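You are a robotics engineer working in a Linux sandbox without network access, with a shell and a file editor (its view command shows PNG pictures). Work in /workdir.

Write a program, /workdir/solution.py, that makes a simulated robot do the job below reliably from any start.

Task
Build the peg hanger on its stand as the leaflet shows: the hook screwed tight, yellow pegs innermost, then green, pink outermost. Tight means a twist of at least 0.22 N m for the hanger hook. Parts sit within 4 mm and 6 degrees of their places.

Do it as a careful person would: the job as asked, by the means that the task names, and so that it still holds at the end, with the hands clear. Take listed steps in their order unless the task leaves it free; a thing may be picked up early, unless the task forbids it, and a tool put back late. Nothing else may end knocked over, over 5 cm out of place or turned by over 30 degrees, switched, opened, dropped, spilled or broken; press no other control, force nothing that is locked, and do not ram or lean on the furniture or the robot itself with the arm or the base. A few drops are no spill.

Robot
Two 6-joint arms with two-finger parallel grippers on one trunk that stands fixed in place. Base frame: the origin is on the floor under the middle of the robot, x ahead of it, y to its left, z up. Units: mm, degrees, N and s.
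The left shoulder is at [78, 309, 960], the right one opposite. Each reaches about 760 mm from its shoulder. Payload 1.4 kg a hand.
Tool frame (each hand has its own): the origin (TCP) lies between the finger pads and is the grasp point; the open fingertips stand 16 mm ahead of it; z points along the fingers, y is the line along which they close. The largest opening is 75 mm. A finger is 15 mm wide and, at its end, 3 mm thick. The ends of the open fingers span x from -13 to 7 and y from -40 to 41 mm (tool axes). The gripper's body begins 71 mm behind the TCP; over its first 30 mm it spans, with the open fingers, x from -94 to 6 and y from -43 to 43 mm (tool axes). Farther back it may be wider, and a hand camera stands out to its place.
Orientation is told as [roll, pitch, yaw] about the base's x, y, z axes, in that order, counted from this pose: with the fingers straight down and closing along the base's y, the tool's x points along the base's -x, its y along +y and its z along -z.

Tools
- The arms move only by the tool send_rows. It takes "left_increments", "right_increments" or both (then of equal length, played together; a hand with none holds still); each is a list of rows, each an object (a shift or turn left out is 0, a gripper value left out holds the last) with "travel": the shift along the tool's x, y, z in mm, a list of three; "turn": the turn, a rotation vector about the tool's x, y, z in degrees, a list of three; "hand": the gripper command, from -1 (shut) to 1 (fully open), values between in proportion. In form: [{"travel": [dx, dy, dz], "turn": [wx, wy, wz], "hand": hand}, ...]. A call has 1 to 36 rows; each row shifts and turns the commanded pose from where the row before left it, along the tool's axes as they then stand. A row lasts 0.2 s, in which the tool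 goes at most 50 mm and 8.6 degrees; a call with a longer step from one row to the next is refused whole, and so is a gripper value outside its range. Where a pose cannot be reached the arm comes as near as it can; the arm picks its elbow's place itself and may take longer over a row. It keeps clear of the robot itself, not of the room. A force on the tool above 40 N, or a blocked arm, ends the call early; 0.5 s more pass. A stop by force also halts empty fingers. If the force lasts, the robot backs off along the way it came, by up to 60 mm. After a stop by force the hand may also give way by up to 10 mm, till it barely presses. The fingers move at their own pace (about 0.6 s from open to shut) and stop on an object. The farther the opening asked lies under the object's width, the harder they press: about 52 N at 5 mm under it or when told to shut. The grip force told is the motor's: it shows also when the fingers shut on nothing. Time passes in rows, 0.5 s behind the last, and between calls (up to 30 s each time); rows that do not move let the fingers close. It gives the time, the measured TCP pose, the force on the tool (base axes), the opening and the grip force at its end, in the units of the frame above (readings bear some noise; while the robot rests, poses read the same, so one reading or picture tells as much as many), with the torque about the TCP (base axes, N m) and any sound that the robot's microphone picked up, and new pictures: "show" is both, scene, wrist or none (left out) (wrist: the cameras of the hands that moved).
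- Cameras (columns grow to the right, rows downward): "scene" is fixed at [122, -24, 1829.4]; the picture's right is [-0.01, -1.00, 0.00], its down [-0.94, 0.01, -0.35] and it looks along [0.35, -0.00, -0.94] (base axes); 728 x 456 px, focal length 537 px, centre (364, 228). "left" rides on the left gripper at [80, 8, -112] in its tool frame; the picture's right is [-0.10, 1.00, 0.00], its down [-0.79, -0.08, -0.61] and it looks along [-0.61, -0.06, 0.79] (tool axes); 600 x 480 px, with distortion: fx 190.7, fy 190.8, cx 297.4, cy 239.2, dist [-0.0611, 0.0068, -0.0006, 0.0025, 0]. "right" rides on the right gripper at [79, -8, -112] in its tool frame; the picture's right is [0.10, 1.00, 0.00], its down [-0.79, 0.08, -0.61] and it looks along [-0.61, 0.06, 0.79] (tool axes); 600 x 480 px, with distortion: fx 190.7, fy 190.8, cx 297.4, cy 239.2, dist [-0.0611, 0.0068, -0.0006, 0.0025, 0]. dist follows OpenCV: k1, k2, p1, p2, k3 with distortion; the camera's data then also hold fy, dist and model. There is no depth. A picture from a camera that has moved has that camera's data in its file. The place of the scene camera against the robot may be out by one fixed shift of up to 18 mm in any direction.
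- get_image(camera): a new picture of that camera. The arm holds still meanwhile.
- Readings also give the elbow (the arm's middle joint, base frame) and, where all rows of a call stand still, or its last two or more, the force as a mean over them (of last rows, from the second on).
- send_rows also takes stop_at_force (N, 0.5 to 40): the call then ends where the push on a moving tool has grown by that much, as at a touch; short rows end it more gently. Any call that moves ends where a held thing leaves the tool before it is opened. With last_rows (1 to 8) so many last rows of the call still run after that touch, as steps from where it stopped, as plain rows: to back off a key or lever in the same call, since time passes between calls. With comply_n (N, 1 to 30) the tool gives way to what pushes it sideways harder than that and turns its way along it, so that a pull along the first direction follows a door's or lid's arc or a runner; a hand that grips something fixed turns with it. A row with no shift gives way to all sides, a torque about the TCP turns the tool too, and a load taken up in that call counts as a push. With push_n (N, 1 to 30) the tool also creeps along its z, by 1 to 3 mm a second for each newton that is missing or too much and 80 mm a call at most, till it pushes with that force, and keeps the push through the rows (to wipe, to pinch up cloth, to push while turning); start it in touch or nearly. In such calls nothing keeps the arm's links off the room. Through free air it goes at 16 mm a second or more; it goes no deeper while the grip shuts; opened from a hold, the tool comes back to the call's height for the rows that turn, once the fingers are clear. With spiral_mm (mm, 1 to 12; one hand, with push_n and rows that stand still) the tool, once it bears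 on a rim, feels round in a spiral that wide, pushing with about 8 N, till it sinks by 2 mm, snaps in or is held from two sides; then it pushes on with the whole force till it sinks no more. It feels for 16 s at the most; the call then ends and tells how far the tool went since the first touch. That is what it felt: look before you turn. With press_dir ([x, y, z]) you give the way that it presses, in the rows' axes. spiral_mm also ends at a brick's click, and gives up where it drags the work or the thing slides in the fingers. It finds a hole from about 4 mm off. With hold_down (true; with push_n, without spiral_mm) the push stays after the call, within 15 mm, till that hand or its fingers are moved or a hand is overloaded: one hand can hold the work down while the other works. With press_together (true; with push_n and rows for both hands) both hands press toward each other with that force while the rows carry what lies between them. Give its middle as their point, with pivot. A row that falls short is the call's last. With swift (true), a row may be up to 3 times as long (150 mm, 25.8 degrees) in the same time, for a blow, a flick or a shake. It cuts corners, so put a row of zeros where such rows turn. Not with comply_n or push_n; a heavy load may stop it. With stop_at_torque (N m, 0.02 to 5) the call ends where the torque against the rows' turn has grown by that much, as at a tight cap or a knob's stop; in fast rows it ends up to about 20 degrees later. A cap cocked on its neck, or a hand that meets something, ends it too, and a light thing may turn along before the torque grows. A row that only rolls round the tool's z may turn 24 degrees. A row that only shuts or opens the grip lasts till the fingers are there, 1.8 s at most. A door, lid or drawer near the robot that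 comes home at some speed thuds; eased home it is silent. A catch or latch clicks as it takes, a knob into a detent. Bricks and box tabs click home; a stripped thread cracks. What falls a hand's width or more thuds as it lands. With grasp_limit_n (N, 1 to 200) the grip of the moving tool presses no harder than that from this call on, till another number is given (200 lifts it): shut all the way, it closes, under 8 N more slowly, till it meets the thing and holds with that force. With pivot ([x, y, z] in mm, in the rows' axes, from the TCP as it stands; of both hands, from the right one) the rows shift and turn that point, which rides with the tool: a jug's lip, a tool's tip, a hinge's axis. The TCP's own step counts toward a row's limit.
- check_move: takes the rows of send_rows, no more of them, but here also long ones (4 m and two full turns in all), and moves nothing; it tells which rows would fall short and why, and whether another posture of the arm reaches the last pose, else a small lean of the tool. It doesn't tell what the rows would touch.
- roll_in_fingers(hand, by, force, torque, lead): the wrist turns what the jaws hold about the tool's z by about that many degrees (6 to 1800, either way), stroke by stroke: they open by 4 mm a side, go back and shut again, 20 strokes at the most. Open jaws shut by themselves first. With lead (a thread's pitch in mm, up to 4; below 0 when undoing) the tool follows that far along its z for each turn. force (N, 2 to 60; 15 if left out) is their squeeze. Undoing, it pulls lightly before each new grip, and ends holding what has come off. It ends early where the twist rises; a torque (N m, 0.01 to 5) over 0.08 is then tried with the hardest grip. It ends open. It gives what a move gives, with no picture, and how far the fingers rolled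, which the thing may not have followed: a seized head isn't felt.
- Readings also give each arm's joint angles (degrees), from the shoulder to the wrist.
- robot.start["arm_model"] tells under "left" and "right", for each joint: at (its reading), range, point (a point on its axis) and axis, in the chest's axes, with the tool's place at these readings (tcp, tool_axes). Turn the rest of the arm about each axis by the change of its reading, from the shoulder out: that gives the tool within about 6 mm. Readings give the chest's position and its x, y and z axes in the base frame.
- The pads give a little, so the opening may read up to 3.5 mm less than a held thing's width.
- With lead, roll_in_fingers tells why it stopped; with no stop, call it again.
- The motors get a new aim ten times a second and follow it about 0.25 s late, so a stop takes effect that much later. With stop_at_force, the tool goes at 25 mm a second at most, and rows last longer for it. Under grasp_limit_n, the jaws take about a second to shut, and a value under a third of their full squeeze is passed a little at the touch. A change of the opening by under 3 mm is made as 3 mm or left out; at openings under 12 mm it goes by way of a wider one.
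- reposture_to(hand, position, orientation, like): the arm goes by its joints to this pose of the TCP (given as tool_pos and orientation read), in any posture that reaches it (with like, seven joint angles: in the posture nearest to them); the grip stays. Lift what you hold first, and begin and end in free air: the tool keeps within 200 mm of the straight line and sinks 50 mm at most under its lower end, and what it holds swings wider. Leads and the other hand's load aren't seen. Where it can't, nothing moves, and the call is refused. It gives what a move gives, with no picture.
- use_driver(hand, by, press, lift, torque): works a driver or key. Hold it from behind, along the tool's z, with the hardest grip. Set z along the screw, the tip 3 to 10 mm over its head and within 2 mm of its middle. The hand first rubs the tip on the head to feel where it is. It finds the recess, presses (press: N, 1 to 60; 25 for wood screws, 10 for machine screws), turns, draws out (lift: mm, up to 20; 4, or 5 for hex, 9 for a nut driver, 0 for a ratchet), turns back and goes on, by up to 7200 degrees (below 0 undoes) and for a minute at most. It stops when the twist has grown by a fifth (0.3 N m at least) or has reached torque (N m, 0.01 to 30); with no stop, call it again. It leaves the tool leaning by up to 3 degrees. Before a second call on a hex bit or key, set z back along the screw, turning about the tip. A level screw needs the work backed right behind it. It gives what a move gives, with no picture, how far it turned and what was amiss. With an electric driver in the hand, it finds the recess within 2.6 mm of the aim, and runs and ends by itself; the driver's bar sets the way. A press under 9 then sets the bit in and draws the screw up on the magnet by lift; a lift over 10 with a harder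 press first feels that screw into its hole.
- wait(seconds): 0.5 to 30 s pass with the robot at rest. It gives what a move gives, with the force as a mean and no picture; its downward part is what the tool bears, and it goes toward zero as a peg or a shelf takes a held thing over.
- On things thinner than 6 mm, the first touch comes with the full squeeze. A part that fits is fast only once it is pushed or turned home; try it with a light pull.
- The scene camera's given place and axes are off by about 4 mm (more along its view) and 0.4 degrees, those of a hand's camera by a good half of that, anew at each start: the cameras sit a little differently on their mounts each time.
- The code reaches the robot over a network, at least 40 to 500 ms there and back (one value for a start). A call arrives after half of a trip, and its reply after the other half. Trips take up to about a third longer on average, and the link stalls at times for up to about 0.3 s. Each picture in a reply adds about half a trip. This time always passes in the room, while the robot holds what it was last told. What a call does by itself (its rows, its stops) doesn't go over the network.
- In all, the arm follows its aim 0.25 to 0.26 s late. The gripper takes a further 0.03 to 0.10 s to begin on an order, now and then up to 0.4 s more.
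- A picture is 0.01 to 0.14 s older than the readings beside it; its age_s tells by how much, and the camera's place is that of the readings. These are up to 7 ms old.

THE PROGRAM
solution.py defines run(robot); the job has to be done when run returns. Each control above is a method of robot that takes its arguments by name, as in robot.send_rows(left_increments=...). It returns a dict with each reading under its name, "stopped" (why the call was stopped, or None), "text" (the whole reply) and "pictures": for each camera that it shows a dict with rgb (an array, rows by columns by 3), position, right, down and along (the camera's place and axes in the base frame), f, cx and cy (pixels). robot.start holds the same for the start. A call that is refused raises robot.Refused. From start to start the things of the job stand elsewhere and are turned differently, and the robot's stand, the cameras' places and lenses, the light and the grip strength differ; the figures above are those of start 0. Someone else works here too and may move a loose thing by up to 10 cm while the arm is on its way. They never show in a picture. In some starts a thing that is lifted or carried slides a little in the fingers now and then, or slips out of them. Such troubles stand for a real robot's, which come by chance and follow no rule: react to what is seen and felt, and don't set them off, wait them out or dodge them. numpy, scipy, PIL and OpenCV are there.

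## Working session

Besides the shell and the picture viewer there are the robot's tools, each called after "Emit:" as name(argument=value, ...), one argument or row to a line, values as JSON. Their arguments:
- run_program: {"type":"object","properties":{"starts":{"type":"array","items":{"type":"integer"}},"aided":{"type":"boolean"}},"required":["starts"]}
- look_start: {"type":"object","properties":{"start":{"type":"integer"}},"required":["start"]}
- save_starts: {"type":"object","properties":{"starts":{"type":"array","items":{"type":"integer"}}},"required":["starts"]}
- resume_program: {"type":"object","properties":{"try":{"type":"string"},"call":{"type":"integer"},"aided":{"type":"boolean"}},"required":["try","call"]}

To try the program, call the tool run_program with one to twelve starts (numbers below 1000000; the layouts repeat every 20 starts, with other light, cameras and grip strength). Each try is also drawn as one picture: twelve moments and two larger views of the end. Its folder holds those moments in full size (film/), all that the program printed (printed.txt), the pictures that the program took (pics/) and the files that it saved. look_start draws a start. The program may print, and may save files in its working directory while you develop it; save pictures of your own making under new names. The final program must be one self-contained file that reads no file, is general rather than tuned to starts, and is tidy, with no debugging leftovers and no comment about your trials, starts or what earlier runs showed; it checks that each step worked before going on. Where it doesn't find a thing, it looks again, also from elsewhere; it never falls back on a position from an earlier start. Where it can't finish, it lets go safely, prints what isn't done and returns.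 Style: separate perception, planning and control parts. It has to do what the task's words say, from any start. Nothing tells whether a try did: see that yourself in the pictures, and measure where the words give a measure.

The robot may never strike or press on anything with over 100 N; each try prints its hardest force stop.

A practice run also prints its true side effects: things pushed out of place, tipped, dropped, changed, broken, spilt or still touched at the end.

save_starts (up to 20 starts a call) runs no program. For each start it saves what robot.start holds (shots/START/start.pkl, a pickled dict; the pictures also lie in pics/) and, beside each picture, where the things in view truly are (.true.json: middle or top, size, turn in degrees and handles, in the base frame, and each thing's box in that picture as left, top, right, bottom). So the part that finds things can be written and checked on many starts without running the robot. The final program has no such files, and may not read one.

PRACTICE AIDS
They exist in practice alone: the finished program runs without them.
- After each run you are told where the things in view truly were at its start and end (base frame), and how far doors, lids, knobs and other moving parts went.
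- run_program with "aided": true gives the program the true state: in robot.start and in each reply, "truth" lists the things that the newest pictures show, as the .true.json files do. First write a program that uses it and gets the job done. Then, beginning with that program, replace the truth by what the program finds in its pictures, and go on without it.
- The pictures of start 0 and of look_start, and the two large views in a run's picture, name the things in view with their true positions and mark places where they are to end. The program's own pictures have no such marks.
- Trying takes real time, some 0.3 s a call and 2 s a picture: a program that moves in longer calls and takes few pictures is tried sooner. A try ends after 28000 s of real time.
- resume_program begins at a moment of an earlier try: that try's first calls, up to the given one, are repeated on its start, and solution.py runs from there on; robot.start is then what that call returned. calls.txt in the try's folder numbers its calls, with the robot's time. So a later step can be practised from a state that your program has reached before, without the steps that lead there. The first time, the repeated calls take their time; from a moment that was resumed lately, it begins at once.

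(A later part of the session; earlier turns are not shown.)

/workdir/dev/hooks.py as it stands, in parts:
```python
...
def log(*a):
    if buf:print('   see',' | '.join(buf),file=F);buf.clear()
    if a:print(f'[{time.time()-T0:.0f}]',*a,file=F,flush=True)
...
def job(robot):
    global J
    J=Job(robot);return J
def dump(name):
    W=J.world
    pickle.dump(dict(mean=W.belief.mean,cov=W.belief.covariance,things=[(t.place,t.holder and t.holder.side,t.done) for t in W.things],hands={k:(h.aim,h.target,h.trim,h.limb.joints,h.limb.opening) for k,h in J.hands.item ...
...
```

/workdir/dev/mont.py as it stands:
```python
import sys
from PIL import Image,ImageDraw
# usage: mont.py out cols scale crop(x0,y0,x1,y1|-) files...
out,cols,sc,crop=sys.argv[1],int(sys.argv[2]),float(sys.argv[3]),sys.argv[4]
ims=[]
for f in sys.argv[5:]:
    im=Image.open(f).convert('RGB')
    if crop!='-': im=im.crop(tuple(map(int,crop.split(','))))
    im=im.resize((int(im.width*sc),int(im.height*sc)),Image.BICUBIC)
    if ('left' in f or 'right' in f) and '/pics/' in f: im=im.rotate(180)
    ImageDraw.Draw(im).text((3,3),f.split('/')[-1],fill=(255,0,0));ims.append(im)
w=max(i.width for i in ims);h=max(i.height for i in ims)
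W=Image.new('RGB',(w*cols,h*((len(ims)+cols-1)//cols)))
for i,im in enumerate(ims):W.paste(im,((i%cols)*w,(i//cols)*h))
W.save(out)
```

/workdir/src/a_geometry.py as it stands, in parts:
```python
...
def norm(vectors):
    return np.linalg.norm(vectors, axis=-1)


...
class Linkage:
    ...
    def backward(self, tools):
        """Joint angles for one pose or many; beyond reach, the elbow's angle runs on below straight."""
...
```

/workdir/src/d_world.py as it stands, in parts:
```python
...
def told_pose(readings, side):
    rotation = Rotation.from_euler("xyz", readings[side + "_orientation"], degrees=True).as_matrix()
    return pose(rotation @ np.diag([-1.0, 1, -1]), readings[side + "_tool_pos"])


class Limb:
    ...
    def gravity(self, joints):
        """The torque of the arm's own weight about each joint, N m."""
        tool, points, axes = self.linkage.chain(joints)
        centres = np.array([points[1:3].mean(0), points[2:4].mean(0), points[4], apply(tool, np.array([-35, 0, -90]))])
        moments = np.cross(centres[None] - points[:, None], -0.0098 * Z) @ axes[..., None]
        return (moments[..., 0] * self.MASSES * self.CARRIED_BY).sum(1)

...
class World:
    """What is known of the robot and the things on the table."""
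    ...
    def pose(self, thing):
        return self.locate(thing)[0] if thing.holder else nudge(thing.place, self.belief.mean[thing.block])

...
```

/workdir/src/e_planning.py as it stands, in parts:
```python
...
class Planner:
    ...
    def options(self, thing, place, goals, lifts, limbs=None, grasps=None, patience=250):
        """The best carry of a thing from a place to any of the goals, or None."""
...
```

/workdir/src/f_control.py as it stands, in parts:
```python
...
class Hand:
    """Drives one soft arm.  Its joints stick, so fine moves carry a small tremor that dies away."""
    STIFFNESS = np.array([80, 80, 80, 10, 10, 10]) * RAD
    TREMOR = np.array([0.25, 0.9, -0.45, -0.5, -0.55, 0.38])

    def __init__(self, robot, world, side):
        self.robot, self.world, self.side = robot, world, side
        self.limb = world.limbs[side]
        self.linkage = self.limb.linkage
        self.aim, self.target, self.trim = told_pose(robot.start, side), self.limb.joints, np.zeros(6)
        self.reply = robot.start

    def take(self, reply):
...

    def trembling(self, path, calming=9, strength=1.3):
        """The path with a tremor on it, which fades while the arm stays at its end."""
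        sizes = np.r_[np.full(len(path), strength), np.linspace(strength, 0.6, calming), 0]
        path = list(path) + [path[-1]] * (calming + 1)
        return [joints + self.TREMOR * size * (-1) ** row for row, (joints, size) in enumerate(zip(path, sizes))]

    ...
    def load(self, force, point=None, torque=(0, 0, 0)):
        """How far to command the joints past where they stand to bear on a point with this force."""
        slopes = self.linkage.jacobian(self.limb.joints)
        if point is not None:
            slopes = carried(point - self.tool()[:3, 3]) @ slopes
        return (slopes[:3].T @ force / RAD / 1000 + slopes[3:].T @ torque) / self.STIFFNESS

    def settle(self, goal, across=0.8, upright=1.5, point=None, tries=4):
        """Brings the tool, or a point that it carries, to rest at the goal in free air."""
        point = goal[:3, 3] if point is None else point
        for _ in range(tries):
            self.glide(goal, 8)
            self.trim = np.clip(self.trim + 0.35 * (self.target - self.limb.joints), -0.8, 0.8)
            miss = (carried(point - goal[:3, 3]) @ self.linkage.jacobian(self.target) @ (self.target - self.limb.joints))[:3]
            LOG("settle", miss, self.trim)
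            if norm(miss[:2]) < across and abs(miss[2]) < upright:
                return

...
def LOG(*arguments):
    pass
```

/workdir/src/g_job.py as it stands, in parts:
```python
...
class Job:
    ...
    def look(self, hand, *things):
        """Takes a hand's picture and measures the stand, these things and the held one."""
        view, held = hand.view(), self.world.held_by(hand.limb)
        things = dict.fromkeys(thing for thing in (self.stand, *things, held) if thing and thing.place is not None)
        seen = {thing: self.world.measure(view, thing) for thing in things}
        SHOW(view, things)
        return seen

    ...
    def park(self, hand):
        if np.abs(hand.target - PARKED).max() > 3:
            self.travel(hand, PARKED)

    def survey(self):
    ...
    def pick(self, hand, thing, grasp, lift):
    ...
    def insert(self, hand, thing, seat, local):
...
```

```bash
cd /workdir; cut -c1-230 $(ls -d runs/* | tail -1)/log.txt | grep -v 'peg \[' | head -150
```

```text
   see #1 | peg 0.91/0.5 1.1 X1 | peg 1.00/0.4 0.7 X0 | peg 0.86/0.5 0.5 X0 | peg 1.00/0.4 0.6 X0 | peg 0.92/0.6 0.6 X0 | peg 0.96/0.6 0.2 X0 | peg 0.81/0.6 0.2 X0 | peg 0.92/0.4 0.4 X0 | peg 1.00/0.4 0.4 X0 | peg 1.00/0.4 0.4 X0 
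   see #2 | stand 0.90/0.6 7.6 X1 | rack 0.75/0.9 2.9 X4 | peg 0.79/0.4 0.7 X6 | peg 0.79/0.6 2.4 X10 | peg 0.95/0.4 0.2 X1 | peg 0.77/0.6 1.4 X12 | peg 0.80/0.5 0.3 X0 | peg 0.94/0.4 0.1 X0 | peg 0.98/0.4 0.2 X0 | peg 0.94/0.5 0.
   see #3 | stand 0.91/1.0 3.7 X2 | leaflet 0.88/0.7 5.4 X32 | rack 0.85/0.6 2.4 X2 | hub 0.81/1.0 0.5 X1 | peg 0.73/0.4 0.6 X1 | peg 0.63/0.4 0.7 X2 | peg 0.59/0.8 0.6 X1 | peg 0.78/0.4 0.3 X1 | peg 0.91/0.4 0.5 X2 | peg 0.80/0.5
   see #4 | stand 0.85/1.0 8.3 X2 | hub 0.70/1.0 2.2 X2 | arm 0.82/1.0 1.2 X6 | arm 0.88/1.0 0.6 X3 | arm 0.88/1.0 1.3 X1 | arm 0.70/1.0 2.3 X2
   see #5 | stand 0.91/0.6 2.1 X2 | hub 0.62/1.0 1.6 X1 | hook 0.77/0.7 1.7 X2 | arm 0.79/1.0 0.9 X1 | arm 0.77/1.0 1.5 X1 | arm 0.87/1.0 1.3 X1 | arm 0.84/1.0 1.0 X2
   see #6 | stand 0.86/1.0 2.2 X1 | hub 0.91/1.0 0.5 X0 | hook 0.79/1.0 1.5 X1 | arm 0.91/1.0 0.6 X4 | arm 0.89/0.8 0.3 X1 | arm 0.94/0.6 0.8 X1 | arm 0.85/1.0 1.4 X2 | peg 0.75/0.5 1.1 X2 | peg 0.72/0.5 0.8 X1 | peg 0.60/0.7 0.4 
[32] DUMP survey time 52.2
[32] white leaflet [666.31 -70.24 746.14] -6.5
[32] wood rack [ 505.68 -302.67  740.34] 179.6
[32] wood stand [532.91  -2.24 739.74] 45.5
[32] white hub [549.63 155.76 740.03] -4.4
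[32] white hook [666.98 235.   739.64] -112.4
[32] wood rails [485.59 313.89 740.  ] -74.3
[32] blue arm [509.86 320.61 775.95] -74.3
[32] blue arm [461.51 307.25 776.21] -74.5
[32] blue arm [413.23 293.94 776.42] -74.6
[32] blue arm [557.78 333.78 775.67] -74.4
   see #7 | stand 0.72/1.0 0.7 X1 | hook 0.95/0.2 0.7 X2 | hub 0.69/1.0 0.4 X0
[35] pick 18 [ -0.19   0.43 -26.25  -0.08  -0.15   0.02] [-0.32 -0.07  0.02 -0.01 -0.03 -0.02]
[36] settle [ 0.61  0.66 -1.29] [-0.01  0.07 -0.01 -0.08  0.04 -0.05]
   see #8 | stand 0.74/1.0 0.4 X0 | hook - | hub 0.71/1.0 0.4 X4
[37] pick 0 [  0.86   0.59 -19.04   0.05   0.07  -0.09] [-0.04 -0.26  0.05 -0.02  0.15 -0.11]
[38] settle [-2.33  0.03 -3.1 ] [-0.01  0.16  0.05 -0.06 -0.02 -0.02]
[39] settle [ 0.38 -0.08  0.99] [ 0.    0.15 -0.03  0.06  0.04 -0.  ]
   see #9 | stand 0.76/1.0 1.2 X2 | hook - | hub 0.56/1.0 0.6 X8
[40] pick 0 [ 0.32 -0.64  0.96  0.01  0.28  0.  ] [ 0.22 -0.39  0.05  0.02  0.34 -0.14]
[42] shut 51.7 52
   see #10 | stand 0.75/1.0 0.9 X1 | hub 0.69/0.8 1.5 X1
[46] grip [-0.71  0.74 -0.85  0.49  0.7   0.24]
   see #11 | stand 0.83/0.9 1.7 X1 | hub 0.82/0.8 0.4 X1
[56] settle [ 2.75 -2.3   2.69] [ 0.02  0.16 -0.18 -0.07  0.03  0.03]
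[59] settle [ 0.91 -0.98  2.83] [ 0.04  0.15 -0.36  0.04  0.05  0.01]
[62] settle [ 1.21 -0.94  2.24] [ 0.04  0.14 -0.47  0.05  0.03  0.07]
[65] settle [ 0.89 -0.6   3.35] [ 0.05  0.01 -0.46  0.    0.06  0.06]
   see #12 | stand 0.80/0.8 1.0 X1 | hub 0.79/0.8 0.2 X1
[66] hover [-0.86  1.36 13.55] [0.34 0.28 0.28]
[69] settle [ 1.19 -0.7   3.12] [ 0.06 -0.1  -0.44 -0.07  0.09  0.04]
[72] settle [ 0.61 -0.43  2.21] [ 0.05 -0.21 -0.37 -0.16  0.06  0.09]
[75] settle [ 1.05 -0.34  2.22] [ 0.03 -0.33 -0.28 -0.3   0.02  0.08]
[77] settle [ 0.15 -0.29  2.19] [ 0.03 -0.4  -0.3  -0.26 -0.    0.1 ]
   see #13 | stand 0.84/0.8 1.4 X1 | hub 0.76/0.8 0.2 X0
[78] hover [ 0.1   1.83 14.44] [0.32 0.02 0.16]
[81] settle [ 0.47 -0.92  3.  ] [ 0.05 -0.47 -0.38 -0.21 -0.02  0.07]
[84] settle [ 1.21 -0.38  1.9 ] [ 0.05 -0.51 -0.43 -0.24  0.03  0.09]
[87] settle [1.27 0.79 0.98] [ 0.03 -0.51 -0.49 -0.21  0.1   0.05]
[89] settle [ 0.58 -0.57  0.69] [ 0.05 -0.53 -0.49 -0.27  0.15  0.05]
   see #14 | stand 0.81/0.8 0.5 X1 | hub 0.75/0.8 0.1 X0
[90] hover [-0.95  1.11 16.09] [0.15 0.18 0.08]
[95] try [0. 0. 0.] [-0.69 -0.05  7.27] [-3.3, 1.9, -1.4]
[98] push 2 [-0.6  -0.15 -0.37] [-2.1, 0.4, 0.7] ['chest position: [0.0, 0.1, 960.1]', 'chest axes: [[1.0, 0.0, 0.0], [0.0, 1.0, 0.0], [0.0, 0.0, 1.0]]']
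[102] push 5 [-0.84  0.21 -1.15] [0.4, -0.9, 3.5] ['chest position: [0.0, 0.1, 960.1]', 'chest axes: [[1.0, 0.0, 0.0001], [0.0, 1.0, 0.0], [-0.0001, 0.0, 1.0]]']
[105] push 10 [-0.92  1.11 -2.51] [2.2, -0.9, 8.9] ['chest position: [-0.1, 0.1, 960.1]', 'chest axes: [[1.0, 0.0, 0.0002], [0.0, 1.0, 0.0], [-0.0002, 0.0, 1.0]]']
[109] push 18 [-3.48  1.95 -5.03] [1.4, -1.5, 15.9] ['chest position: [-0.2, 0.1, 960.1]', 'chest axes: [[1.0, 0.0, 0.0002], [0.0, 1.0, 0.0], [-0.0002, 0.0, 1.0]]']
   see #15 | stand 0.79/0.7 0.5 X0 | hub 0.78/0.8 0.2 X0
[112] home [-0.38  0.28  0.4 ] [ 0.13 -0.32  0.49]
   see #16 | stand 0.82/0.7 0.7 X1 | hub 0.65/1.0 1.2 X1
[117] hub on stand [-0.09  0.3  -0.11  0.78 -0.02  0.48]
[117] DUMP hub time 142.4
[118] arm [-16.44  -0.76  -0.  ] 29.8 135.10315777155384
   see #17 | arm 0.88/0.8 1.8 X1 | arm 0.87/1.0 0.4 X1 | arm 0.88/0.9 0.4 X1
[122] pick 18 [ -4.38   0.76 -27.36   0.11   0.78  -0.1 ] [-0.71  0.16  0.01 -0.11  0.01 -0.14]
[124] settle [-3.73 -0.53 -5.1 ] [ 0.07 -0.29 -0.49 -0.13  0.16  0.03]
[125] settle [-2.01 -0.53 -2.63] [ 0.08 -0.2  -0.42 -0.13  0.15 -0.06]
[126] settle [-1.3  -0.43 -1.34] [ 0.1  -0.15 -0.4  -0.08  0.15 -0.07]
[128] settle [-1.11 -0.43 -1.64] [ 0.11 -0.07 -0.41 -0.03  0.15 -0.03]
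   see #18 | arm 0.88/0.8 1.2 X1 | arm 0.89/1.0 0.3 X0 | arm 0.88/1.0 0.1 X1
[129] pick 0 [ -1.4   -0.22 -19.76   0.05   0.5    0.03] [-0.69  0.27  0.   -0.14  0.08 -0.18]
[130] settle [-1.08  1.03 -1.67] [ 0.06 -0.04 -0.33 -0.09  0.13 -0.04]
[131] settle [-0.87  0.03 -0.67] [ 0.06  0.01 -0.35 -0.02  0.15 -0.02]
   see #19 | arm 0.88/0.7 0.5 X0 | arm 0.85/0.9 0.2 X0 | arm 0.82/1.0 0.2 X1
[132] pick 0 [-1.29 -0.99 -0.64  0.21  0.5  -0.05] [-0.63  0.22  0.   -0.16  0.12 -0.21]
[133] shut 28.2 29.8
   see #20 | arm 0.82/0.8 0.6 X0
[137] grip [ 1.15  1.02  0.21  0.06 -0.24  0.13]
   see #21 | stand 0.94/0.5 1.6 X1 | hub 0.62/0.4 1.6 X9 | arm 0.77/0.8 0.4 X2
[145] settle [-2.18 -0.45 -2.24] [ 0.09  0.05 -0.29  0.02  0.08 -0.08]
[147] settle [-0.06 -0.14 -0.11] [ 0.11  0.08 -0.35  0.07  0.12 -0.12]
   see #22 | stand 0.87/0.5 1.2 X1 | hub 0.81/0.4 3.3 X8 | arm 0.79/0.8 0.2 X2
[148] hover [-0.22  1.71 24.91] [ 0.07 -0.2   0.59]
[150] settle [-1.26 -1.06 -2.48] [ 0.16  0.12 -0.24 -0.02  0.11 -0.08]
[152] settle [1.63 0.75 1.25] [ 0.12  0.11 -0.29 -0.03  0.14 -0.13]
[154] settle [-0.03  0.1   1.82] [ 0.11  0.07 -0.37  0.07  0.11 -0.14]
   see #23 | stand 0.87/0.5 0.4 X1 | hub 0.86/0.4 2.2 X6 | arm 0.83/0.8 0.1 X1
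[155] hover [-0.82  0.7  22.5 ] [ 0.2  -0.16  0.31]
[157] settle [ 0.08  0.78 -1.4 ] [ 0.06  0.1  -0.32  0.03  0.06 -0.13]
[159] settle [0.83 0.54 0.53] [ 0.04  0.04 -0.24 -0.07  0.09 -0.09]
[161] settle [-0.73  0.35 -0.77] [ 0.05 -0.01 -0.08 -0.15  0.1  -0.09]
[163] settle [ 0.34 -0.08  0.03] [ 0.06 -0.03 -0.04 -0.21  0.14 -0.05]
   see #24 | stand 0.87/0.5 0.7 X1 | hub 0.86/0.4 1.5 X8 | arm 0.79/0.8 0.1 X2
[164] hover [-0.85  0.34 24.63] [0.24 0.16 0.14]
[167] try [0. 0. 0.] [-0.87  0.2  11.48] [0.1, 0.9, 0.2]
[171] push 2 [0.33 0.65 1.33] [-2.2, 1.3, 0.5] ['chest position: [0.0, 0.1, 960.1]', 'chest axes: [[1.0, 0.0, 0.0], [0.0, 1.0, 0.0], [0.0, 0.0, 1.0]]']
[174] push 5 [-2.96  2.1  -5.11] [-1.3, 0.9, 4.0] ['chest position: [0.0, 0.1, 960.1]', 'chest axes: [[1.0, 0.0, 0.0001], [0.0, 1.0, 0.0], [-0.0001, 0.0, 1.0]]']
[177] push 10 [-4.3   2.2  -7.78] [-3.0, 1.5, 6.3] ['chest position: [-0.1, 0.1, 960.1]', 'chest axes: [[1.0, 0.0, 0.0001], [0.0, 1.0, 0.0], [-0.0001, 0.0, 1.0]]']
[180] push 18 [ -5.36   3.22 -12.29] [-3.5, 3.0, 12.5] ['chest position: [-0.2, 0.1, 960.1]', 'chest axes: [[1.0, 0.0, 0.0003], [0.0, 1.0, 0.0], [-0.0003, 0.0, 1.0]]']
   see #25 | stand 0.76/0.5 0.9 X1 | hub 0.26/0.3 0.4 X5 | arm 0.80/0.8 4.5 X1345
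[184] home [0.19 1.03 2.02] [-8.45 -5.65  3.33]
   see #26 | stand 0.81/0.5 0.5 X1 | hub 0.30/0.5 1.1 X3 | arm 0.82/1.0 5.1 X10
[189] arm in hub [-2.84  0.34 -6.71 -0.95 -6.46  0.3 ]
[189] DUMP arm0 time 239.6
[189] arm [-24.68  -0.99  -1.49] 29.8 -46.11410572525378
   see #27 | stand 0.83/0.4 1.5 X4 | arm 0.83/1.0 2.2 X7 | arm 0.82/0.9 0.8 X2 | arm 0.74/1.0 0.5 X1
[193] pick 18 [  1.25  -0.89 -26.1   -0.1    0.11  -0.08] [ 0.1   0.1   0.03 -0.   -0.02  0.04]
[194] settle [-1.99 -0.94 -2.48] [ 0.06  0.08 -0.05 -0.08  0.1  -0.12]
[195] settle [ 0.42 -0.24 -0.7 ] [ 0.07  0.19 -0.21  0.02  0.1  -0.06]
   see #28 | stand 0.76/0.4 1.3 X6 | arm 0.81/1.0 1.7 X4 | arm 0.83/0.9 0.6 X1 | arm 0.75/1.0 0.4 X1
[196] pick 0 [  1.05  -0.65 -18.76  -0.17   0.31   0.12] [ 0.09  0.02  0.09 -0.01 -0.02  0.06]
[197] settle [ 0.3   0.24 -0.88] [ 0.06  0.24 -0.23 -0.02  0.09 -0.03]
   see #29 | stand 0.74/0.3 0.3 X3 | arm 0.77/1.0 1.4 X6 | arm 0.80/0.8 0.6 X6 | arm 0.70/1.0 0.6 X2
[198] pick 0 [ 0.9  -0.06 -1.05 -0.16  0.21  0.11] [ 0.14  0.01  0.17 -0.05 -0.02  0.07]
[199] shut 28.3 29.8
   see #30 | stand 0.72/0.7 1.4 X1 | arm 0.77/0.7 0.6 X0
[203] grip [ 0.43  0.47  0.5  -0.37 -0.21  0.11]
   see #31 | stand - | hub 0.64/0.8 2.6 X31 | arm 0.73/0.7 0.8 X1
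[211] settle [ 1.31 -0.59  7.02] [ 0.08 -0.09 -0.05 -0.18  0.14 -0.11]
[213] settle [ 0.22 -1.01  2.34] [ 0.1  -0.3   0.21 -0.43  0.09 -0.13]
[215] settle [ 0.14 -0.69  3.75] [ 0.12 -0.48  0.3  -0.49  0.11 -0.14]
[218] settle [ 1.49 -1.29  3.9 ] [ 0.14 -0.58  0.26 -0.56  0.12 -0.13]
   see #32 | stand - | hub 0.74/0.8 0.7 X11 | arm 0.62/0.7 0.9 X6
[219] hover [-1.58  2.   19.31] [ 0.91  1.43 -0.39]
[220] settle [ 0.46 -0.49  1.21] [ 0.14 -0.57  0.16 -0.52  0.12 -0.15]
[222] settle [ 0.27 -0.81  0.48] [ 0.16 -0.51  0.01 -0.44  0.1  -0.19]
[224] settle [ 0.77 -0.34 -1.17] [ 0.16 -0.37 -0.17 -0.38  0.1  -0.17]
[226] settle [-0.8   0.62 -4.83] [ 0.16 -0.22 -0.11 -0.41  0.1  -0.21]
   see #33 | stand - | hub 0.34/0.7 0.5 X7 | arm 0.64/0.7 0.3 X5
[227] hover [ 0.44 -0.47 28.9 ] [-0.09 -0.32 -0.04]
[230] try [0. 0. 0.] [-0.9   0.85 13.3 ] [1.6, -0.6, 0.1]
[233] push 2 [-0.99  0.37  2.23] [0.1, 0.3, -0.9] ['chest position: [0.0, 0.1, 960.1]', 'chest axes: [[1.0, 0.0, 0.0], [0.0, 1.0, 0.0], [0.0, 0.0, 1.0]]']
[236] push 5 [-1.03 -0.83 -5.03] [0.6, -0.4, 1.7] ['chest position: [0.0, 0.1, 960.1]', 'chest axes: [[1.0, 0.0, 0.0], [0.0, 1.0, 0.0], [0.0, 0.0, 1.0]]']
[239] push 10 [ -1.83  -1.64 -10.78] [1.4, -2.1, 4.8] ['chest position: [0.0, 0.1, 960.1]', 'chest axes: [[1.0, 0.0, 0.0], [0.0, 1.0, 0.0001], [0.0, -0.0001, 1.0]]']
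[243] Traceback (most recent call last):
  File "solution.py", line 22, in run
    J.pick(hand,a,c.grasp,35);J.insert(hand,a,seat,local);J.release(hand,a,c.grasp.opening);J.look(hand,J.hub,a);a.done=True
                              ~~~~~~~~^^^^^^^^^^^^^^^^^^^
  File "/workdir/src/g_job.py", line 143, in insert
    hand.glide(tool_for(max(0, tip_miss()[2] - 10)), 2.5, force)
    ~~~~~~~~~~^^^^^^^^^^^^^^^^^^^^^^^^^^^^^^^^^^^^^^^^^^^^^^^^^^
  File "/workdir/src/f_control.py", line 81, in glide
    self.send(self.trembling(path + [self.target + self.load(-force * Z) * share for share in (0.5, 1) if force]))
    ~~~~~~~~~^^^^^^^^^^^^^^^^^^^^^^^^^^^^^^^^^^^^^^^^^^^^^^^^^^^^^^^^^^^^^^^^^^^^^^^^^^^^^^^^^^^^^^^^^^^^^^^^^^^^^
  File "/workdir/src/f_control.py", line 54, in send
    self.take(self.robot.send_rows(**{self.side + "_increments": rows[first:first + 36]}))
    ~~~~~~~~~^^^^^^^^^^^^^^^^^^^^^^^^^^^^^^^^^^^^^^^^^^^^^^^^^^^^^^^^^^^^^^^^^^^^^^^^^^^^^
  File "/workdir/src/f_control.py", line 30, in take
    raise Setback(reply["stopped"])
lib.Setback: stopped in row 16 (left hand): the arm was blocked; the commanded pose is now the measured one
```

```bash
cd /workdir; R=runs/009_start20; python3 dev/mont.py v/a.png 3 1 300,330,900,800 $R/o0{16,24,25,26,31,33}.jpg; ls $R/film
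```

```text
00_0s.png
01_20s.png
02_43s.png
03_64s.png
04_85s.png
05_102s.png
06_129s.png
07_160s.png
08_193s.png
09_232s.png
10_277s.png
11_314s.png
```

View /workdir/v/a.png

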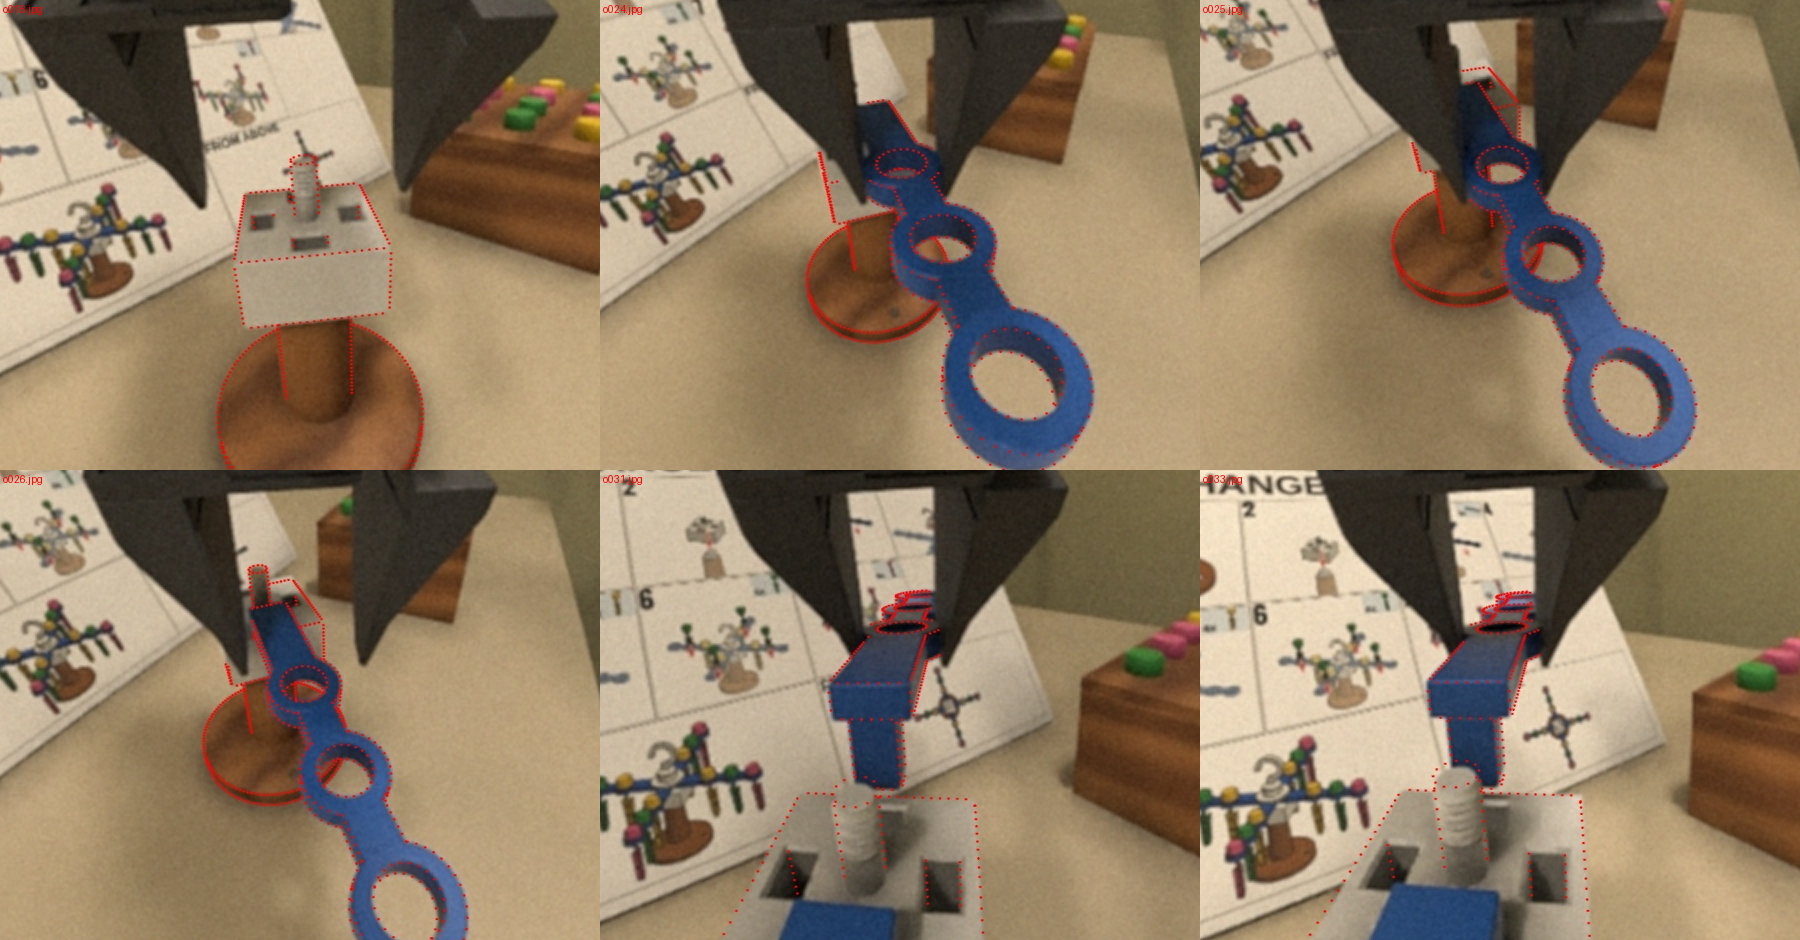

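View /workdir/runs/009_start20/film.png

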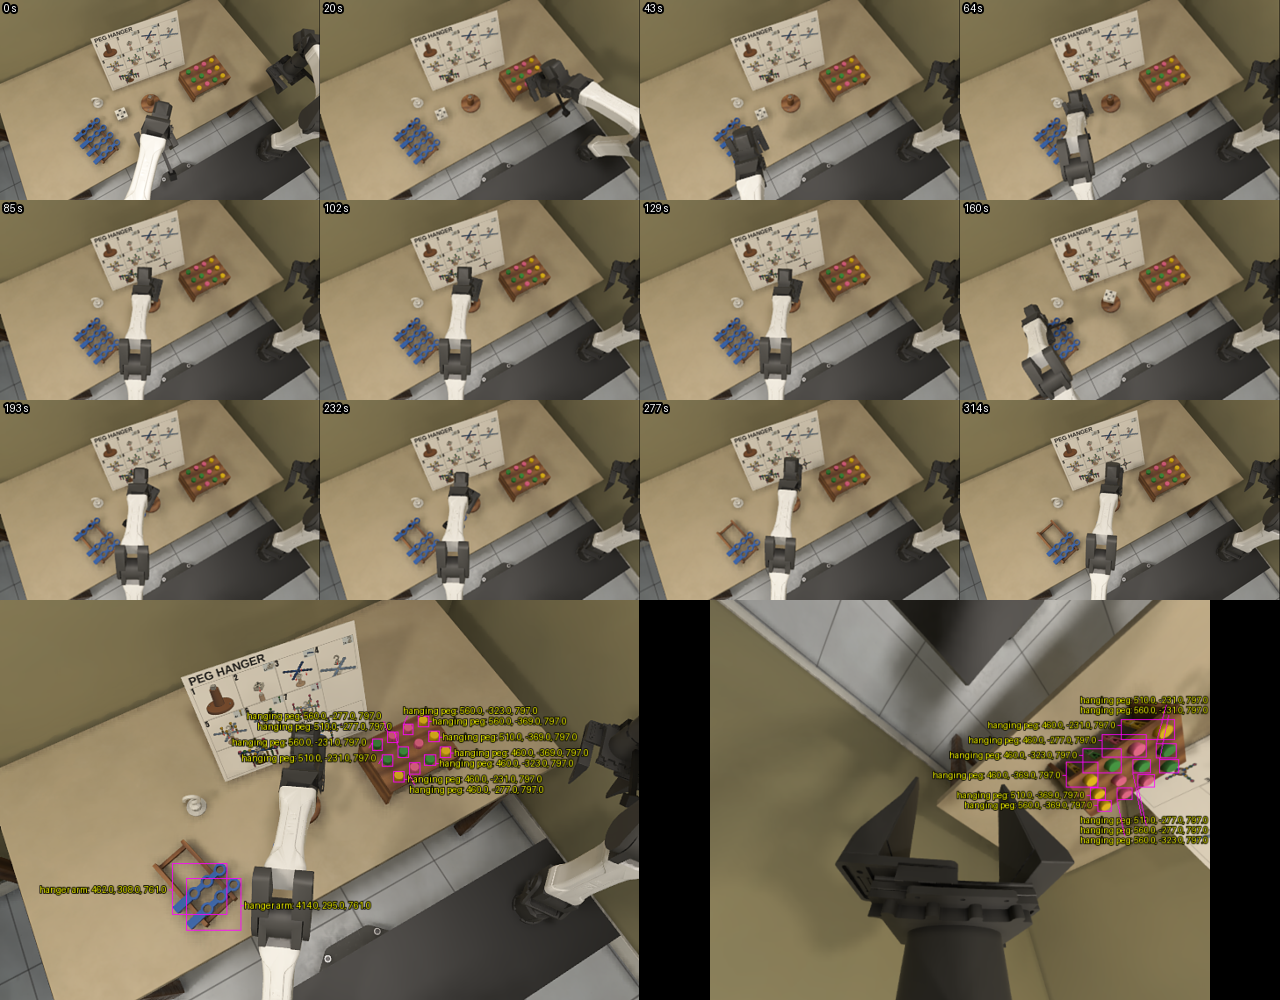

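```bash
cd /workdir; cat > dev/h4.py <<'E'
import sys;sys.path.insert(0,'/workdir/dev')
from lib import *
L=pickle.load(open('/workdir/runs/005_start20/log.pkl','rb'));W=World(L[0])
for k,l in W.limbs.items():
    R=[];prev=None
    for d in L[1:]:
        if d.get('tag')!='cal' or not d.get('pictures') or k not in d['pictures']:continue
        q=l.linkage.backward(told_pose(d,k));qc=l.linkage.backward(d['cmd'][k])
        if prev is not None:R.append((qc-q,q-prev,l.gravity(q)))
        prev=q
    lag,dq,tau=map(np.array,zip(*R))
    for j in range(6):
        m=abs(dq[:,j])>4;s=np.sign(dq[m,j]);A=np.c_[s,s*abs(tau[m,j]),np.ones(m.sum()),tau[m,j]];x=np.linalg.lstsq(A,lag[m,j],rcond=None)[0]
        print(k,j,x.round(3),'res',(lag[m,j]-A@x).std().round(2),'tau',tau[:,j].min().round(1),tau[:,j].max().round(1))
    if k=='left':
        for j in(1,2):print(np.c_[tau[:,j],np.sign(dq[:,j]),lag[:,j]][np.argsort(tau[:,j])].T.round(1))
E
python3 dev/h4.py
```

```text
left 0 [0.12 0.   0.   0.  ] res 0.13 tau 0.0 0.0
left 1 [-1.05  0.23 -0.13  0.03] res 0.36 tau 5.6 10.8
left 2 [ 0.32  0.07  0.49 -0.19] res 0.4 tau 4.3 5.4
left 3 [0.55 0.45 0.26 0.26] res 0.33 tau -0.1 1.1
left 4 [0.54 0.58 0.02 0.14] res 0.16 tau -0.3 0.4
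left 5 [0.37 1.45 0.08 1.31] res 0.16 tau -0.0 0.0
[[ 5.6  5.8  6.7  6.7  7.   7.3  7.7  7.7  8.   8.   8.   8.1  8.1  8.2  8.2  8.2  8.3  8.4  8.5  8.6  8.6  8.7  8.7  8.8  9.   9.   9.1  9.1  9.2  9.4  9.8 10.  10.1 10.7 10.8]
 [-1.  -1.  -1.  -1.  -1.  -1.   1.  -1.  -1.   1.   1.   1.  -1.  -1.  -1.   1.  -1.  -1.   1.   1.   1.  -1.  -1.   1.   1.  -1.   1.   1.   1.   1.   1.   1.   1.   1.   1. ]
 [-0.4 -0.6 -0.8  0.9 -0.7  0.9  1.  -1.  -0.8  0.7  1.   1.2  1.1 -0.9 -0.8  1.1 -0.7  0.5  0.8  0.7  1.3 -0.2  0.9  1.3  0.9 -1.   0.6  1.3  1.1  1.3  1.2  1.2  0.8  1.4  1.9]]
[[ 4.3  4.4  4.5  4.5  4.5  4.5  4.5  4.6  4.6  4.6  4.6  4.6  4.6  4.6  4.6  4.6  4.7  4.7  4.8  4.9  4.9  4.9  4.9  5.   5.   5.   5.   5.   5.1  5.1  5.1  5.1  5.2  5.3  5.4]
 [-1.  -1.  -1.   1.  -1.   1.   1.  -1.   1.   1.  -1.  -1.   1.  -1.  -1.  -1.  -1.  -1.   1.  -1.  -1.   1.   1.  -1.  -1.  -1.  -1.   1.   1.   1.   1.  -1.   1.   1.  -1. ]
 [-0.9 -0.6 -1.2 -0.1 -0.5  0.7 -0.7 -0.7  0.7 -0.5  0.6 -0.7 -0.2 -1.2 -0.9 -1.5 -1.3 -0.9  0.5 -1.5 -1.4 -0.1  0.5 -1.2 -2.3 -0.5 -0.6 -0.1 -0.2  0.3  0.4 -1.  -0.1  0.2 -1.1]]
right 0 [0.15 0.   0.04 0.  ] res 0.11 tau 0.0 0.0
right 1 [ 0.46  0.04 -0.31  0.05] res 0.58 tau 4.8 11.6
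right 2 [-1.33  0.4   1.26 -0.33] res 0.8 tau 4.3 5.4
right 3 [ 0.29  0.48 -0.03  0.38] res 0.6 tau -0.1 1.0
right 4 [ 0.65 -0.3  -0.05 -0.07] res 0.21 tau -0.3 0.4
right 5 [0.4  4.15 0.04 1.46] res 0.14 tau -0.0 0.0
```

```bash
cd /workdir; python3 - <<'E'
p='src/f_control.py';s=open(p).read()
s=s.replace('''    TREMOR = np.array([0.25, 0.9, -0.45, -0.5, -0.55, 0.38])
''','''    FRICTION = np.array([0.25, 0.2, 0.25, 0.42, 0.55, 0.38])
    FRICTION_PER_LOAD = np.array([0, 0.09, 0.06, 0.25, 0.2, 0])
    TREMOR_SIGNS = np.array([1, 1, -1, -1, -1, 1])
''')
s=s.replace('''        return [joints + self.TREMOR * size * (-1) ** row''','''        tremor = self.TREMOR_SIGNS * (self.FRICTION + self.FRICTION_PER_LOAD * np.abs(self.limb.gravity(self.target)))
        return [joints + tremor * size * (-1) ** row''')
s=s.replace("calming=9, strength=1.3","calming=9, strength=1.4")
s=s.replace('''LOG("settle", miss, self.trim)''','''LOG("settle", miss, self.target - self.limb.joints, self.trim, self.limb.gravity(self.target)[1:4])''')
open(p,'w').write(s)
E
cat > solution.py <<'E'
import sys;sys.path.insert(0,'/workdir/dev')
import hooks
from hooks import *
def run(robot):
    pickle.dump(dict(robot.start),open('start.pkl','wb'))
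    J=job(robot);W=J.world;log(time.time())
    try:
        J.survey();dump('survey')
        R,L=J.hands['right'],J.hands['left'];J.park(L)
        peg=min(J.pegs[:4],key=lambda t:norm(W.pose(t)[:2,3]-(460,-231)))
        c=J.planner.options(peg,W.pose(peg),[W.pose(peg)],(95,95),[R.limb]);log(c.grasp.tool)
        J.pick(R,peg,c.grasp,95)
        def tl(az,tilt,p):return pose(rot(az*Z)@rot((180-tilt)*Y),p)
        J.go(R,tl(0,30,(400,-60,930)));J.look(R)
        J.go(L,tl(-80,45,(380,40,900)));J.look(L,peg)
        J.go(L,tl(-60,55,(350,20,900)));J.look(L,peg)
        J.go(R,tl(-45,30,(400,-60,930)));J.look(R);J.look(L,peg)
        J.park(L)
        for p,az,t in(((560,0,900),40,35),((620,80,960),35,50),((430,-100,900),20,25)):
            J.go(R,tl(az,t,p))
            for i in range(5):R.settle(tl(az,t,p+RANDOM.normal(size=3)*3),tries=1)
    except Exception:log(traceback.format_exc())
    log(time.time())
E
```

```text
(no output)
```

Emit:
run_program(
  starts=[21,22],
)

```text
start 21: the program ran to its end; ended at 82 s after 29 calls; force stops 0; side effects: sock peg yellow1 is still touched; picture: runs/010_start21/film.png
truly, at the start (base frame, mm): hanger hub middle [725.0, 240.0, 765.0], turned -89.0 degrees; hanger arm middle [396.0, 242.0, 761.0], turned -86.0 degrees; hanger arm middle [446.0, 246.0, 761.0], turned -86.0 degrees; hanger arm middle [496.0, 250.0, 761.0], turned -86.0 degrees; hanger arm middle [545.0, 254.0, 761.0], turned -86.0 degrees; hanging peg middle [510.0, -369.0, 797.0], turned -90.0 degrees; hanging peg middle [460.0, -231.0, 797.0], turned -90.0 degrees; hanging peg middle [460.0, -369.0, 797.0], turned -90.0 degrees; hanging peg middle [560.0, -369.0, 797.0], turned -90.0 degrees; hanging peg middle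 [460.0, -323.0, 797.0], turned -90.0 degrees; hanging peg middle [510.0, -277.0, 797.0], turned -90.0 degrees; hanging peg middle [560.0, -231.0, 797.0], turned -90.0 degrees; hanging peg middle [510.0, -231.0, 797.0], turned -90.0 degrees; hanging peg middle [560.0, -277.0, 797.0], turned -90.0 degrees; hanging peg middle [560.0, -323.0, 797.0], turned -90.0 degrees; hanging peg middle [460.0, -277.0, 797.0], turned -90.0 degrees
truly, at the end (base frame, mm): hanger hub middle [725.0, 240.0, 765.0], turned -89.0 degrees; hanger arm middle [396.0, 242.0, 761.0], turned -86.0 degrees; hanger arm middle [446.0, 246.0, 761.0], turned -86.0 degrees; hanger arm middle [496.0, 250.0, 761.0], turned -86.0 degrees; hanger arm middle [545.0, 254.0, 761.0], turned -86.0 degrees; hanging peg middle [510.0, -369.0, 797.0], turned -90.0 degrees; hanging peg middle [459.0, -230.0, 891.0], turned -90.0 degrees; hanging peg middle [460.0, -369.0, 797.0], turned -90.0 degrees; hanging peg middle [560.0, -369.0, 797.0], turned -90.0 degrees; hanging peg middle [460.0, -323.0, 797.0], turned -90.0 degrees; hanging peg middle [510.0, -277.0, 797.0], turned -90.0 degrees; hanging peg middle [560.0, -231.0, 797.0], turned -90.0 degrees; hanging peg middle [510.0, -231.0, 797.0], turned -90.0 degrees; hanging peg middle [560.0, -277.0, 797.0], turned -90.0 degrees; hanging peg middle [560.0, -323.0, 797.0], turned -90.0 degrees; hanging peg middle [460.0, -277.0, 797.0], turned -90.0 degrees

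start 22: the program ran to its end; ended at 95 s after 31 calls; force stops 0; side effects: sock peg yellow1 is still touched; picture: runs/010_start22/film.png
truly, at the start (base frame, mm): hanger hub middle [744.0, 202.0, 765.0], turned -117.0 degrees; hanger arm middle [415.0, 226.0, 761.0], turned -90.0 degrees; hanger arm middle [465.0, 226.0, 761.0], turned -90.0 degrees; hanger arm middle [515.0, 226.0, 761.0], turned -90.0 degrees; hanger arm middle [565.0, 226.0, 761.0], turned -90.0 degrees; hanging peg middle [510.0, -369.0, 797.0], turned -90.0 degrees; hanging peg middle [460.0, -231.0, 797.0], turned -90.0 degrees; hanging peg middle [460.0, -369.0, 797.0], turned -90.0 degrees; hanging peg middle [560.0, -369.0, 797.0], turned -90.0 degrees; hanging peg middle [460.0, -323.0, 797.0], turned -90.0 degrees; hanging peg middle [510.0, -277.0, 797.0], turned -90.0 degrees; hanging peg middle [560.0, -231.0, 797.0], turned -90.0 degrees; hanging peg middle [510.0, -231.0, 797.0], turned -90.0 degrees; hanging peg middle [560.0, -277.0, 797.0], turned -90.0 degrees; hanging peg middle [560.0, -323.0, 797.0], turned -90.0 degrees; hanging peg middle [460.0, -277.0, 797.0], turned -90.0 degrees
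truly, at the end (base frame, mm): hanger hub middle [744.0, 202.0, 765.0], turned -117.0 degrees; hanger arm middle [415.0, 226.0, 761.0], turned -90.0 degrees; hanger arm middle [465.0, 226.0, 761.0], turned -90.0 degrees; hanger arm middle [515.0, 226.0, 761.0], turned -90.0 degrees; hanger arm middle [565.0, 226.0, 761.0], turned -90.0 degrees; hanging peg middle [510.0, -369.0, 797.0], turned -90.0 degrees; hanging peg middle [458.0, -231.0, 892.0], turned -89.0 degrees; hanging peg middle [460.0, -369.0, 797.0], turned -90.0 degrees; hanging peg middle [560.0, -369.0, 797.0], turned -90.0 degrees; hanging peg middle [460.0, -323.0, 797.0], turned -90.0 degrees; hanging peg middle [510.0, -277.0, 797.0], turned -90.0 degrees; hanging peg middle [560.0, -231.0, 797.0], turned -90.0 degrees; hanging peg middle [510.0, -231.0, 797.0], turned -90.0 degrees; hanging peg middle [560.0, -277.0, 797.0], turned -90.0 degrees; hanging peg middle [560.0, -323.0, 797.0], turned -90.0 degrees; hanging peg middle [460.0, -277.0, 797.0], turned -90.0 degrees
```

```bash
cd /workdir; for r in $(ls -d runs/* | tail -2); do cut -c1-200 $r/log.txt | grep -v '#[1-6] ' | head -60; done
```

```text
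[0] 1798392947.9675088
[28] DUMP survey time 50.8
[31] [[ 0.66  0.71 -0.24  3.57]
 [ 0.66 -0.71 -0.24  3.57]
 [-0.34  0.   -0.94  7.43]
 [ 0.    0.    0.    1.  ]]
   see #7 | stand 0.97/0.3 2.0 X2 | peg 0.70/0.5 1.5 X2 | peg 0.96/0.3 0.3 X2 | peg 0.84/0.6 1.2 X4
[34] pick 18 [ -0.98   1.1  -24.74  -0.32  -0.47   0.24] [-0.44 -0.17 -0.03 -0.15 -0.21 -0.02]
[35] settle [-0.11 -0.45 -0.14] [-0.01 -0.02  0.07 -0.04  0.13  0.05] [-0.   -0.01  0.02 -0.02  0.05  0.02] [7.89 4.53 0.35]
   see #8 | stand 0.97/0.3 0.7 X1 | peg 0.64/0.6 2.0 X8 | peg 0.96/0.3 0.5 X2 | peg 0.78/0.6 0.7 X2
[35] pick 0 [ -0.92  -0.68 -17.33  -0.42  -0.15  -0.07] [-0.46 -0.22 -0.04 -0.34 -0.31  0.03]
[36] settle [-0.49 -0.54 -1.23] [-0.09  0.03  0.26 -0.25 -0.03  0.07] [-0.03  0.    0.11 -0.1   0.03  0.04] [7.94 4.42 0.35]
[38] settle [-0.59  0.06  0.37] [ 0.03 -0.05 -0.04  0.2   0.03  0.07] [-0.02 -0.01  0.1  -0.03  0.04  0.07] [7.94 4.42 0.35]
   see #9 | stand 0.94/0.3 1.3 X1 | peg 0.64/0.6 0.5 X2 | peg - | peg 0.79/0.6 0.5 X4
[38] pick 0 [-0.95 -0.72  0.49 -0.38  0.37 -0.15] [-0.32 -0.15 -0.03 -0.56 -0.03  0.09]
[39] shut 22.0 22.2
   see #10 | stand 0.81/0.8 2.0 X1 | peg 0.54/0.8 2.3 X3
[43] Traceback (most recent call last):
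  File "solution.py", line 12, in run
    J.pick(R,peg,c.grasp,95)
    ~~~~~~^^^^^^^^^^^^^^^^^^
  File "/workdir/src/g_job.py", line 104, in pick
    raise Setback(f"the {thing} did not come along")
lib.Setback: the yellow peg did not come along

[43] 1798392990.573398
[0] 1798392947.552656
[30] DUMP survey time 56.3
[32] [[-0.68 -0.71  0.18 -2.88]
 [-0.68  0.71  0.18 -2.88]
 [-0.26  0.   -0.97  7.83]
 [ 0.    0.    0.    1.  ]]
   see #7 | stand 0.97/0.2 1.1 X1 | peg 0.68/0.6 4.1 X85 | peg - | peg 0.74/0.6 2.3 X6
[35] pick 18 [  2.14   0.56 -21.83  -0.13  -0.54  -0.11] [ 0.18  0.18 -0.   -0.34 -0.2   0.01]
[36] settle [1.07 0.56 0.21] [ 0.02  0.21 -0.37  0.14 -0.07  0.01] [ 0.01  0.07 -0.13  0.05 -0.03  0.  ] [8.05 4.51 0.28]
[36] settle [1.47 0.36 1.42] [ 0.01 -0.03 -0.28  0.04 -0.06 -0.16] [ 0.01  0.06 -0.23  0.06 -0.05 -0.05] [8.05 4.51 0.28]
[38] settle [ 0.48 -0.04  0.62] [-0.   -0.13  0.07 -0.16  0.06  0.11] [ 0.01  0.02 -0.2   0.01 -0.03 -0.02] [8.05 4.51 0.28]
   see #8 | stand 0.90/0.2 1.0 X2 | peg 0.73/0.6 0.5 X1 | peg - | peg 0.74/0.6 1.3 X3
[38] pick 0 [ -0.1    0.31 -16.74  -0.21  -0.3   -0.14] [ 0.26  0.27  0.01 -0.58 -0.32  0.05]
[40] settle [-2.05 -0.15 -1.74] [ 0.04  0.03  0.36 -0.03  0.03 -0.01] [ 0.02  0.03 -0.08 -0.   -0.02 -0.02] [8.1  4.42 0.28]
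[41] settle [-0.25 -0.25  0.65] [ 0.01 -0.14  0.07  0.07  0.05 -0.26] [ 0.03 -0.02 -0.05  0.02  0.   -0.11] [8.1  4.42 0.28]
   see #9 | stand - | peg 0.70/0.7 0.8 X1 | peg - | peg 0.67/0.5 1.0 X4
[41] pick 0 [-0.94 -0.48  0.63  0.03 -0.32  0.6 ] [ 0.08  0.12 -0.   -0.47 -0.67  0.49]
[42] shut 22.0 22.2
   see #10 | stand 0.91/0.5 1.1 X2 | peg 0.37/0.8 3.7 X8
[48] Traceback (most recent call last):
  File "solution.py", line 12, in run
    J.pick(R,peg,c.grasp,95)
    ~~~~~~^^^^^^^^^^^^^^^^^^
  File "/workdir/src/g_job.py", line 104, in pick
    raise Setback(f"the {thing} did not come along")
lib.Setback: the yellow peg did not come along

[48] 1798392995.1538963
```

```bash
cd /workdir; cat > dev/vw.py <<'E'
"""usage: vw.py cols scale crop files(v###.pkl or o###.jpg)..., crop in 1x upright pixels"""
import sys,pickle,cv2,numpy as np
cols,sc=int(sys.argv[1]),float(sys.argv[2]);c=[int(x) for x in sys.argv[3].split(',')];ims=[]
for f in sys.argv[4:]:
    if f.endswith('pkl'):d=pickle.load(open(f,'rb'));im=d['rgb'][...,::-1];im=im if d['camera']=='scene' else im[::-1,::-1];k=1
    else:im=cv2.imread(f);k=2 if f.endswith('jpg') else 1
    im=cv2.resize(np.ascontiguousarray(im[c[1]*k:c[3]*k,c[0]*k:c[2]*k]),None,fx=sc/k,fy=sc/k,interpolation=cv2.INTER_CUBIC if sc>=k else cv2.INTER_AREA)
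    cv2.putText(im,f.split('/')[-1],(3,14),0,.5,(0,0,255),1);ims.append(im)
h=max(i.shape[0] for i in ims);w=max(i.shape[1] for i in ims);W=np.zeros((h*((len(ims)+cols-1)//cols),w*cols,3),np.uint8)
for i,m in enumerate(ims):W[i//cols*h:i//cols*h+m.shape[0],i%cols*w:i%cols*w+m.shape[1]]=m
cv2.imwrite('/workdir/v/a.png',W)
E
python3 dev/vw.py 4 3.5 240,220,360,390 runs/010_start21/v010.pkl runs/010_start21/o010.jpg runs/010_start22/v010.pkl runs/010_start22/o009.jpg
```

```text
(no output)
```

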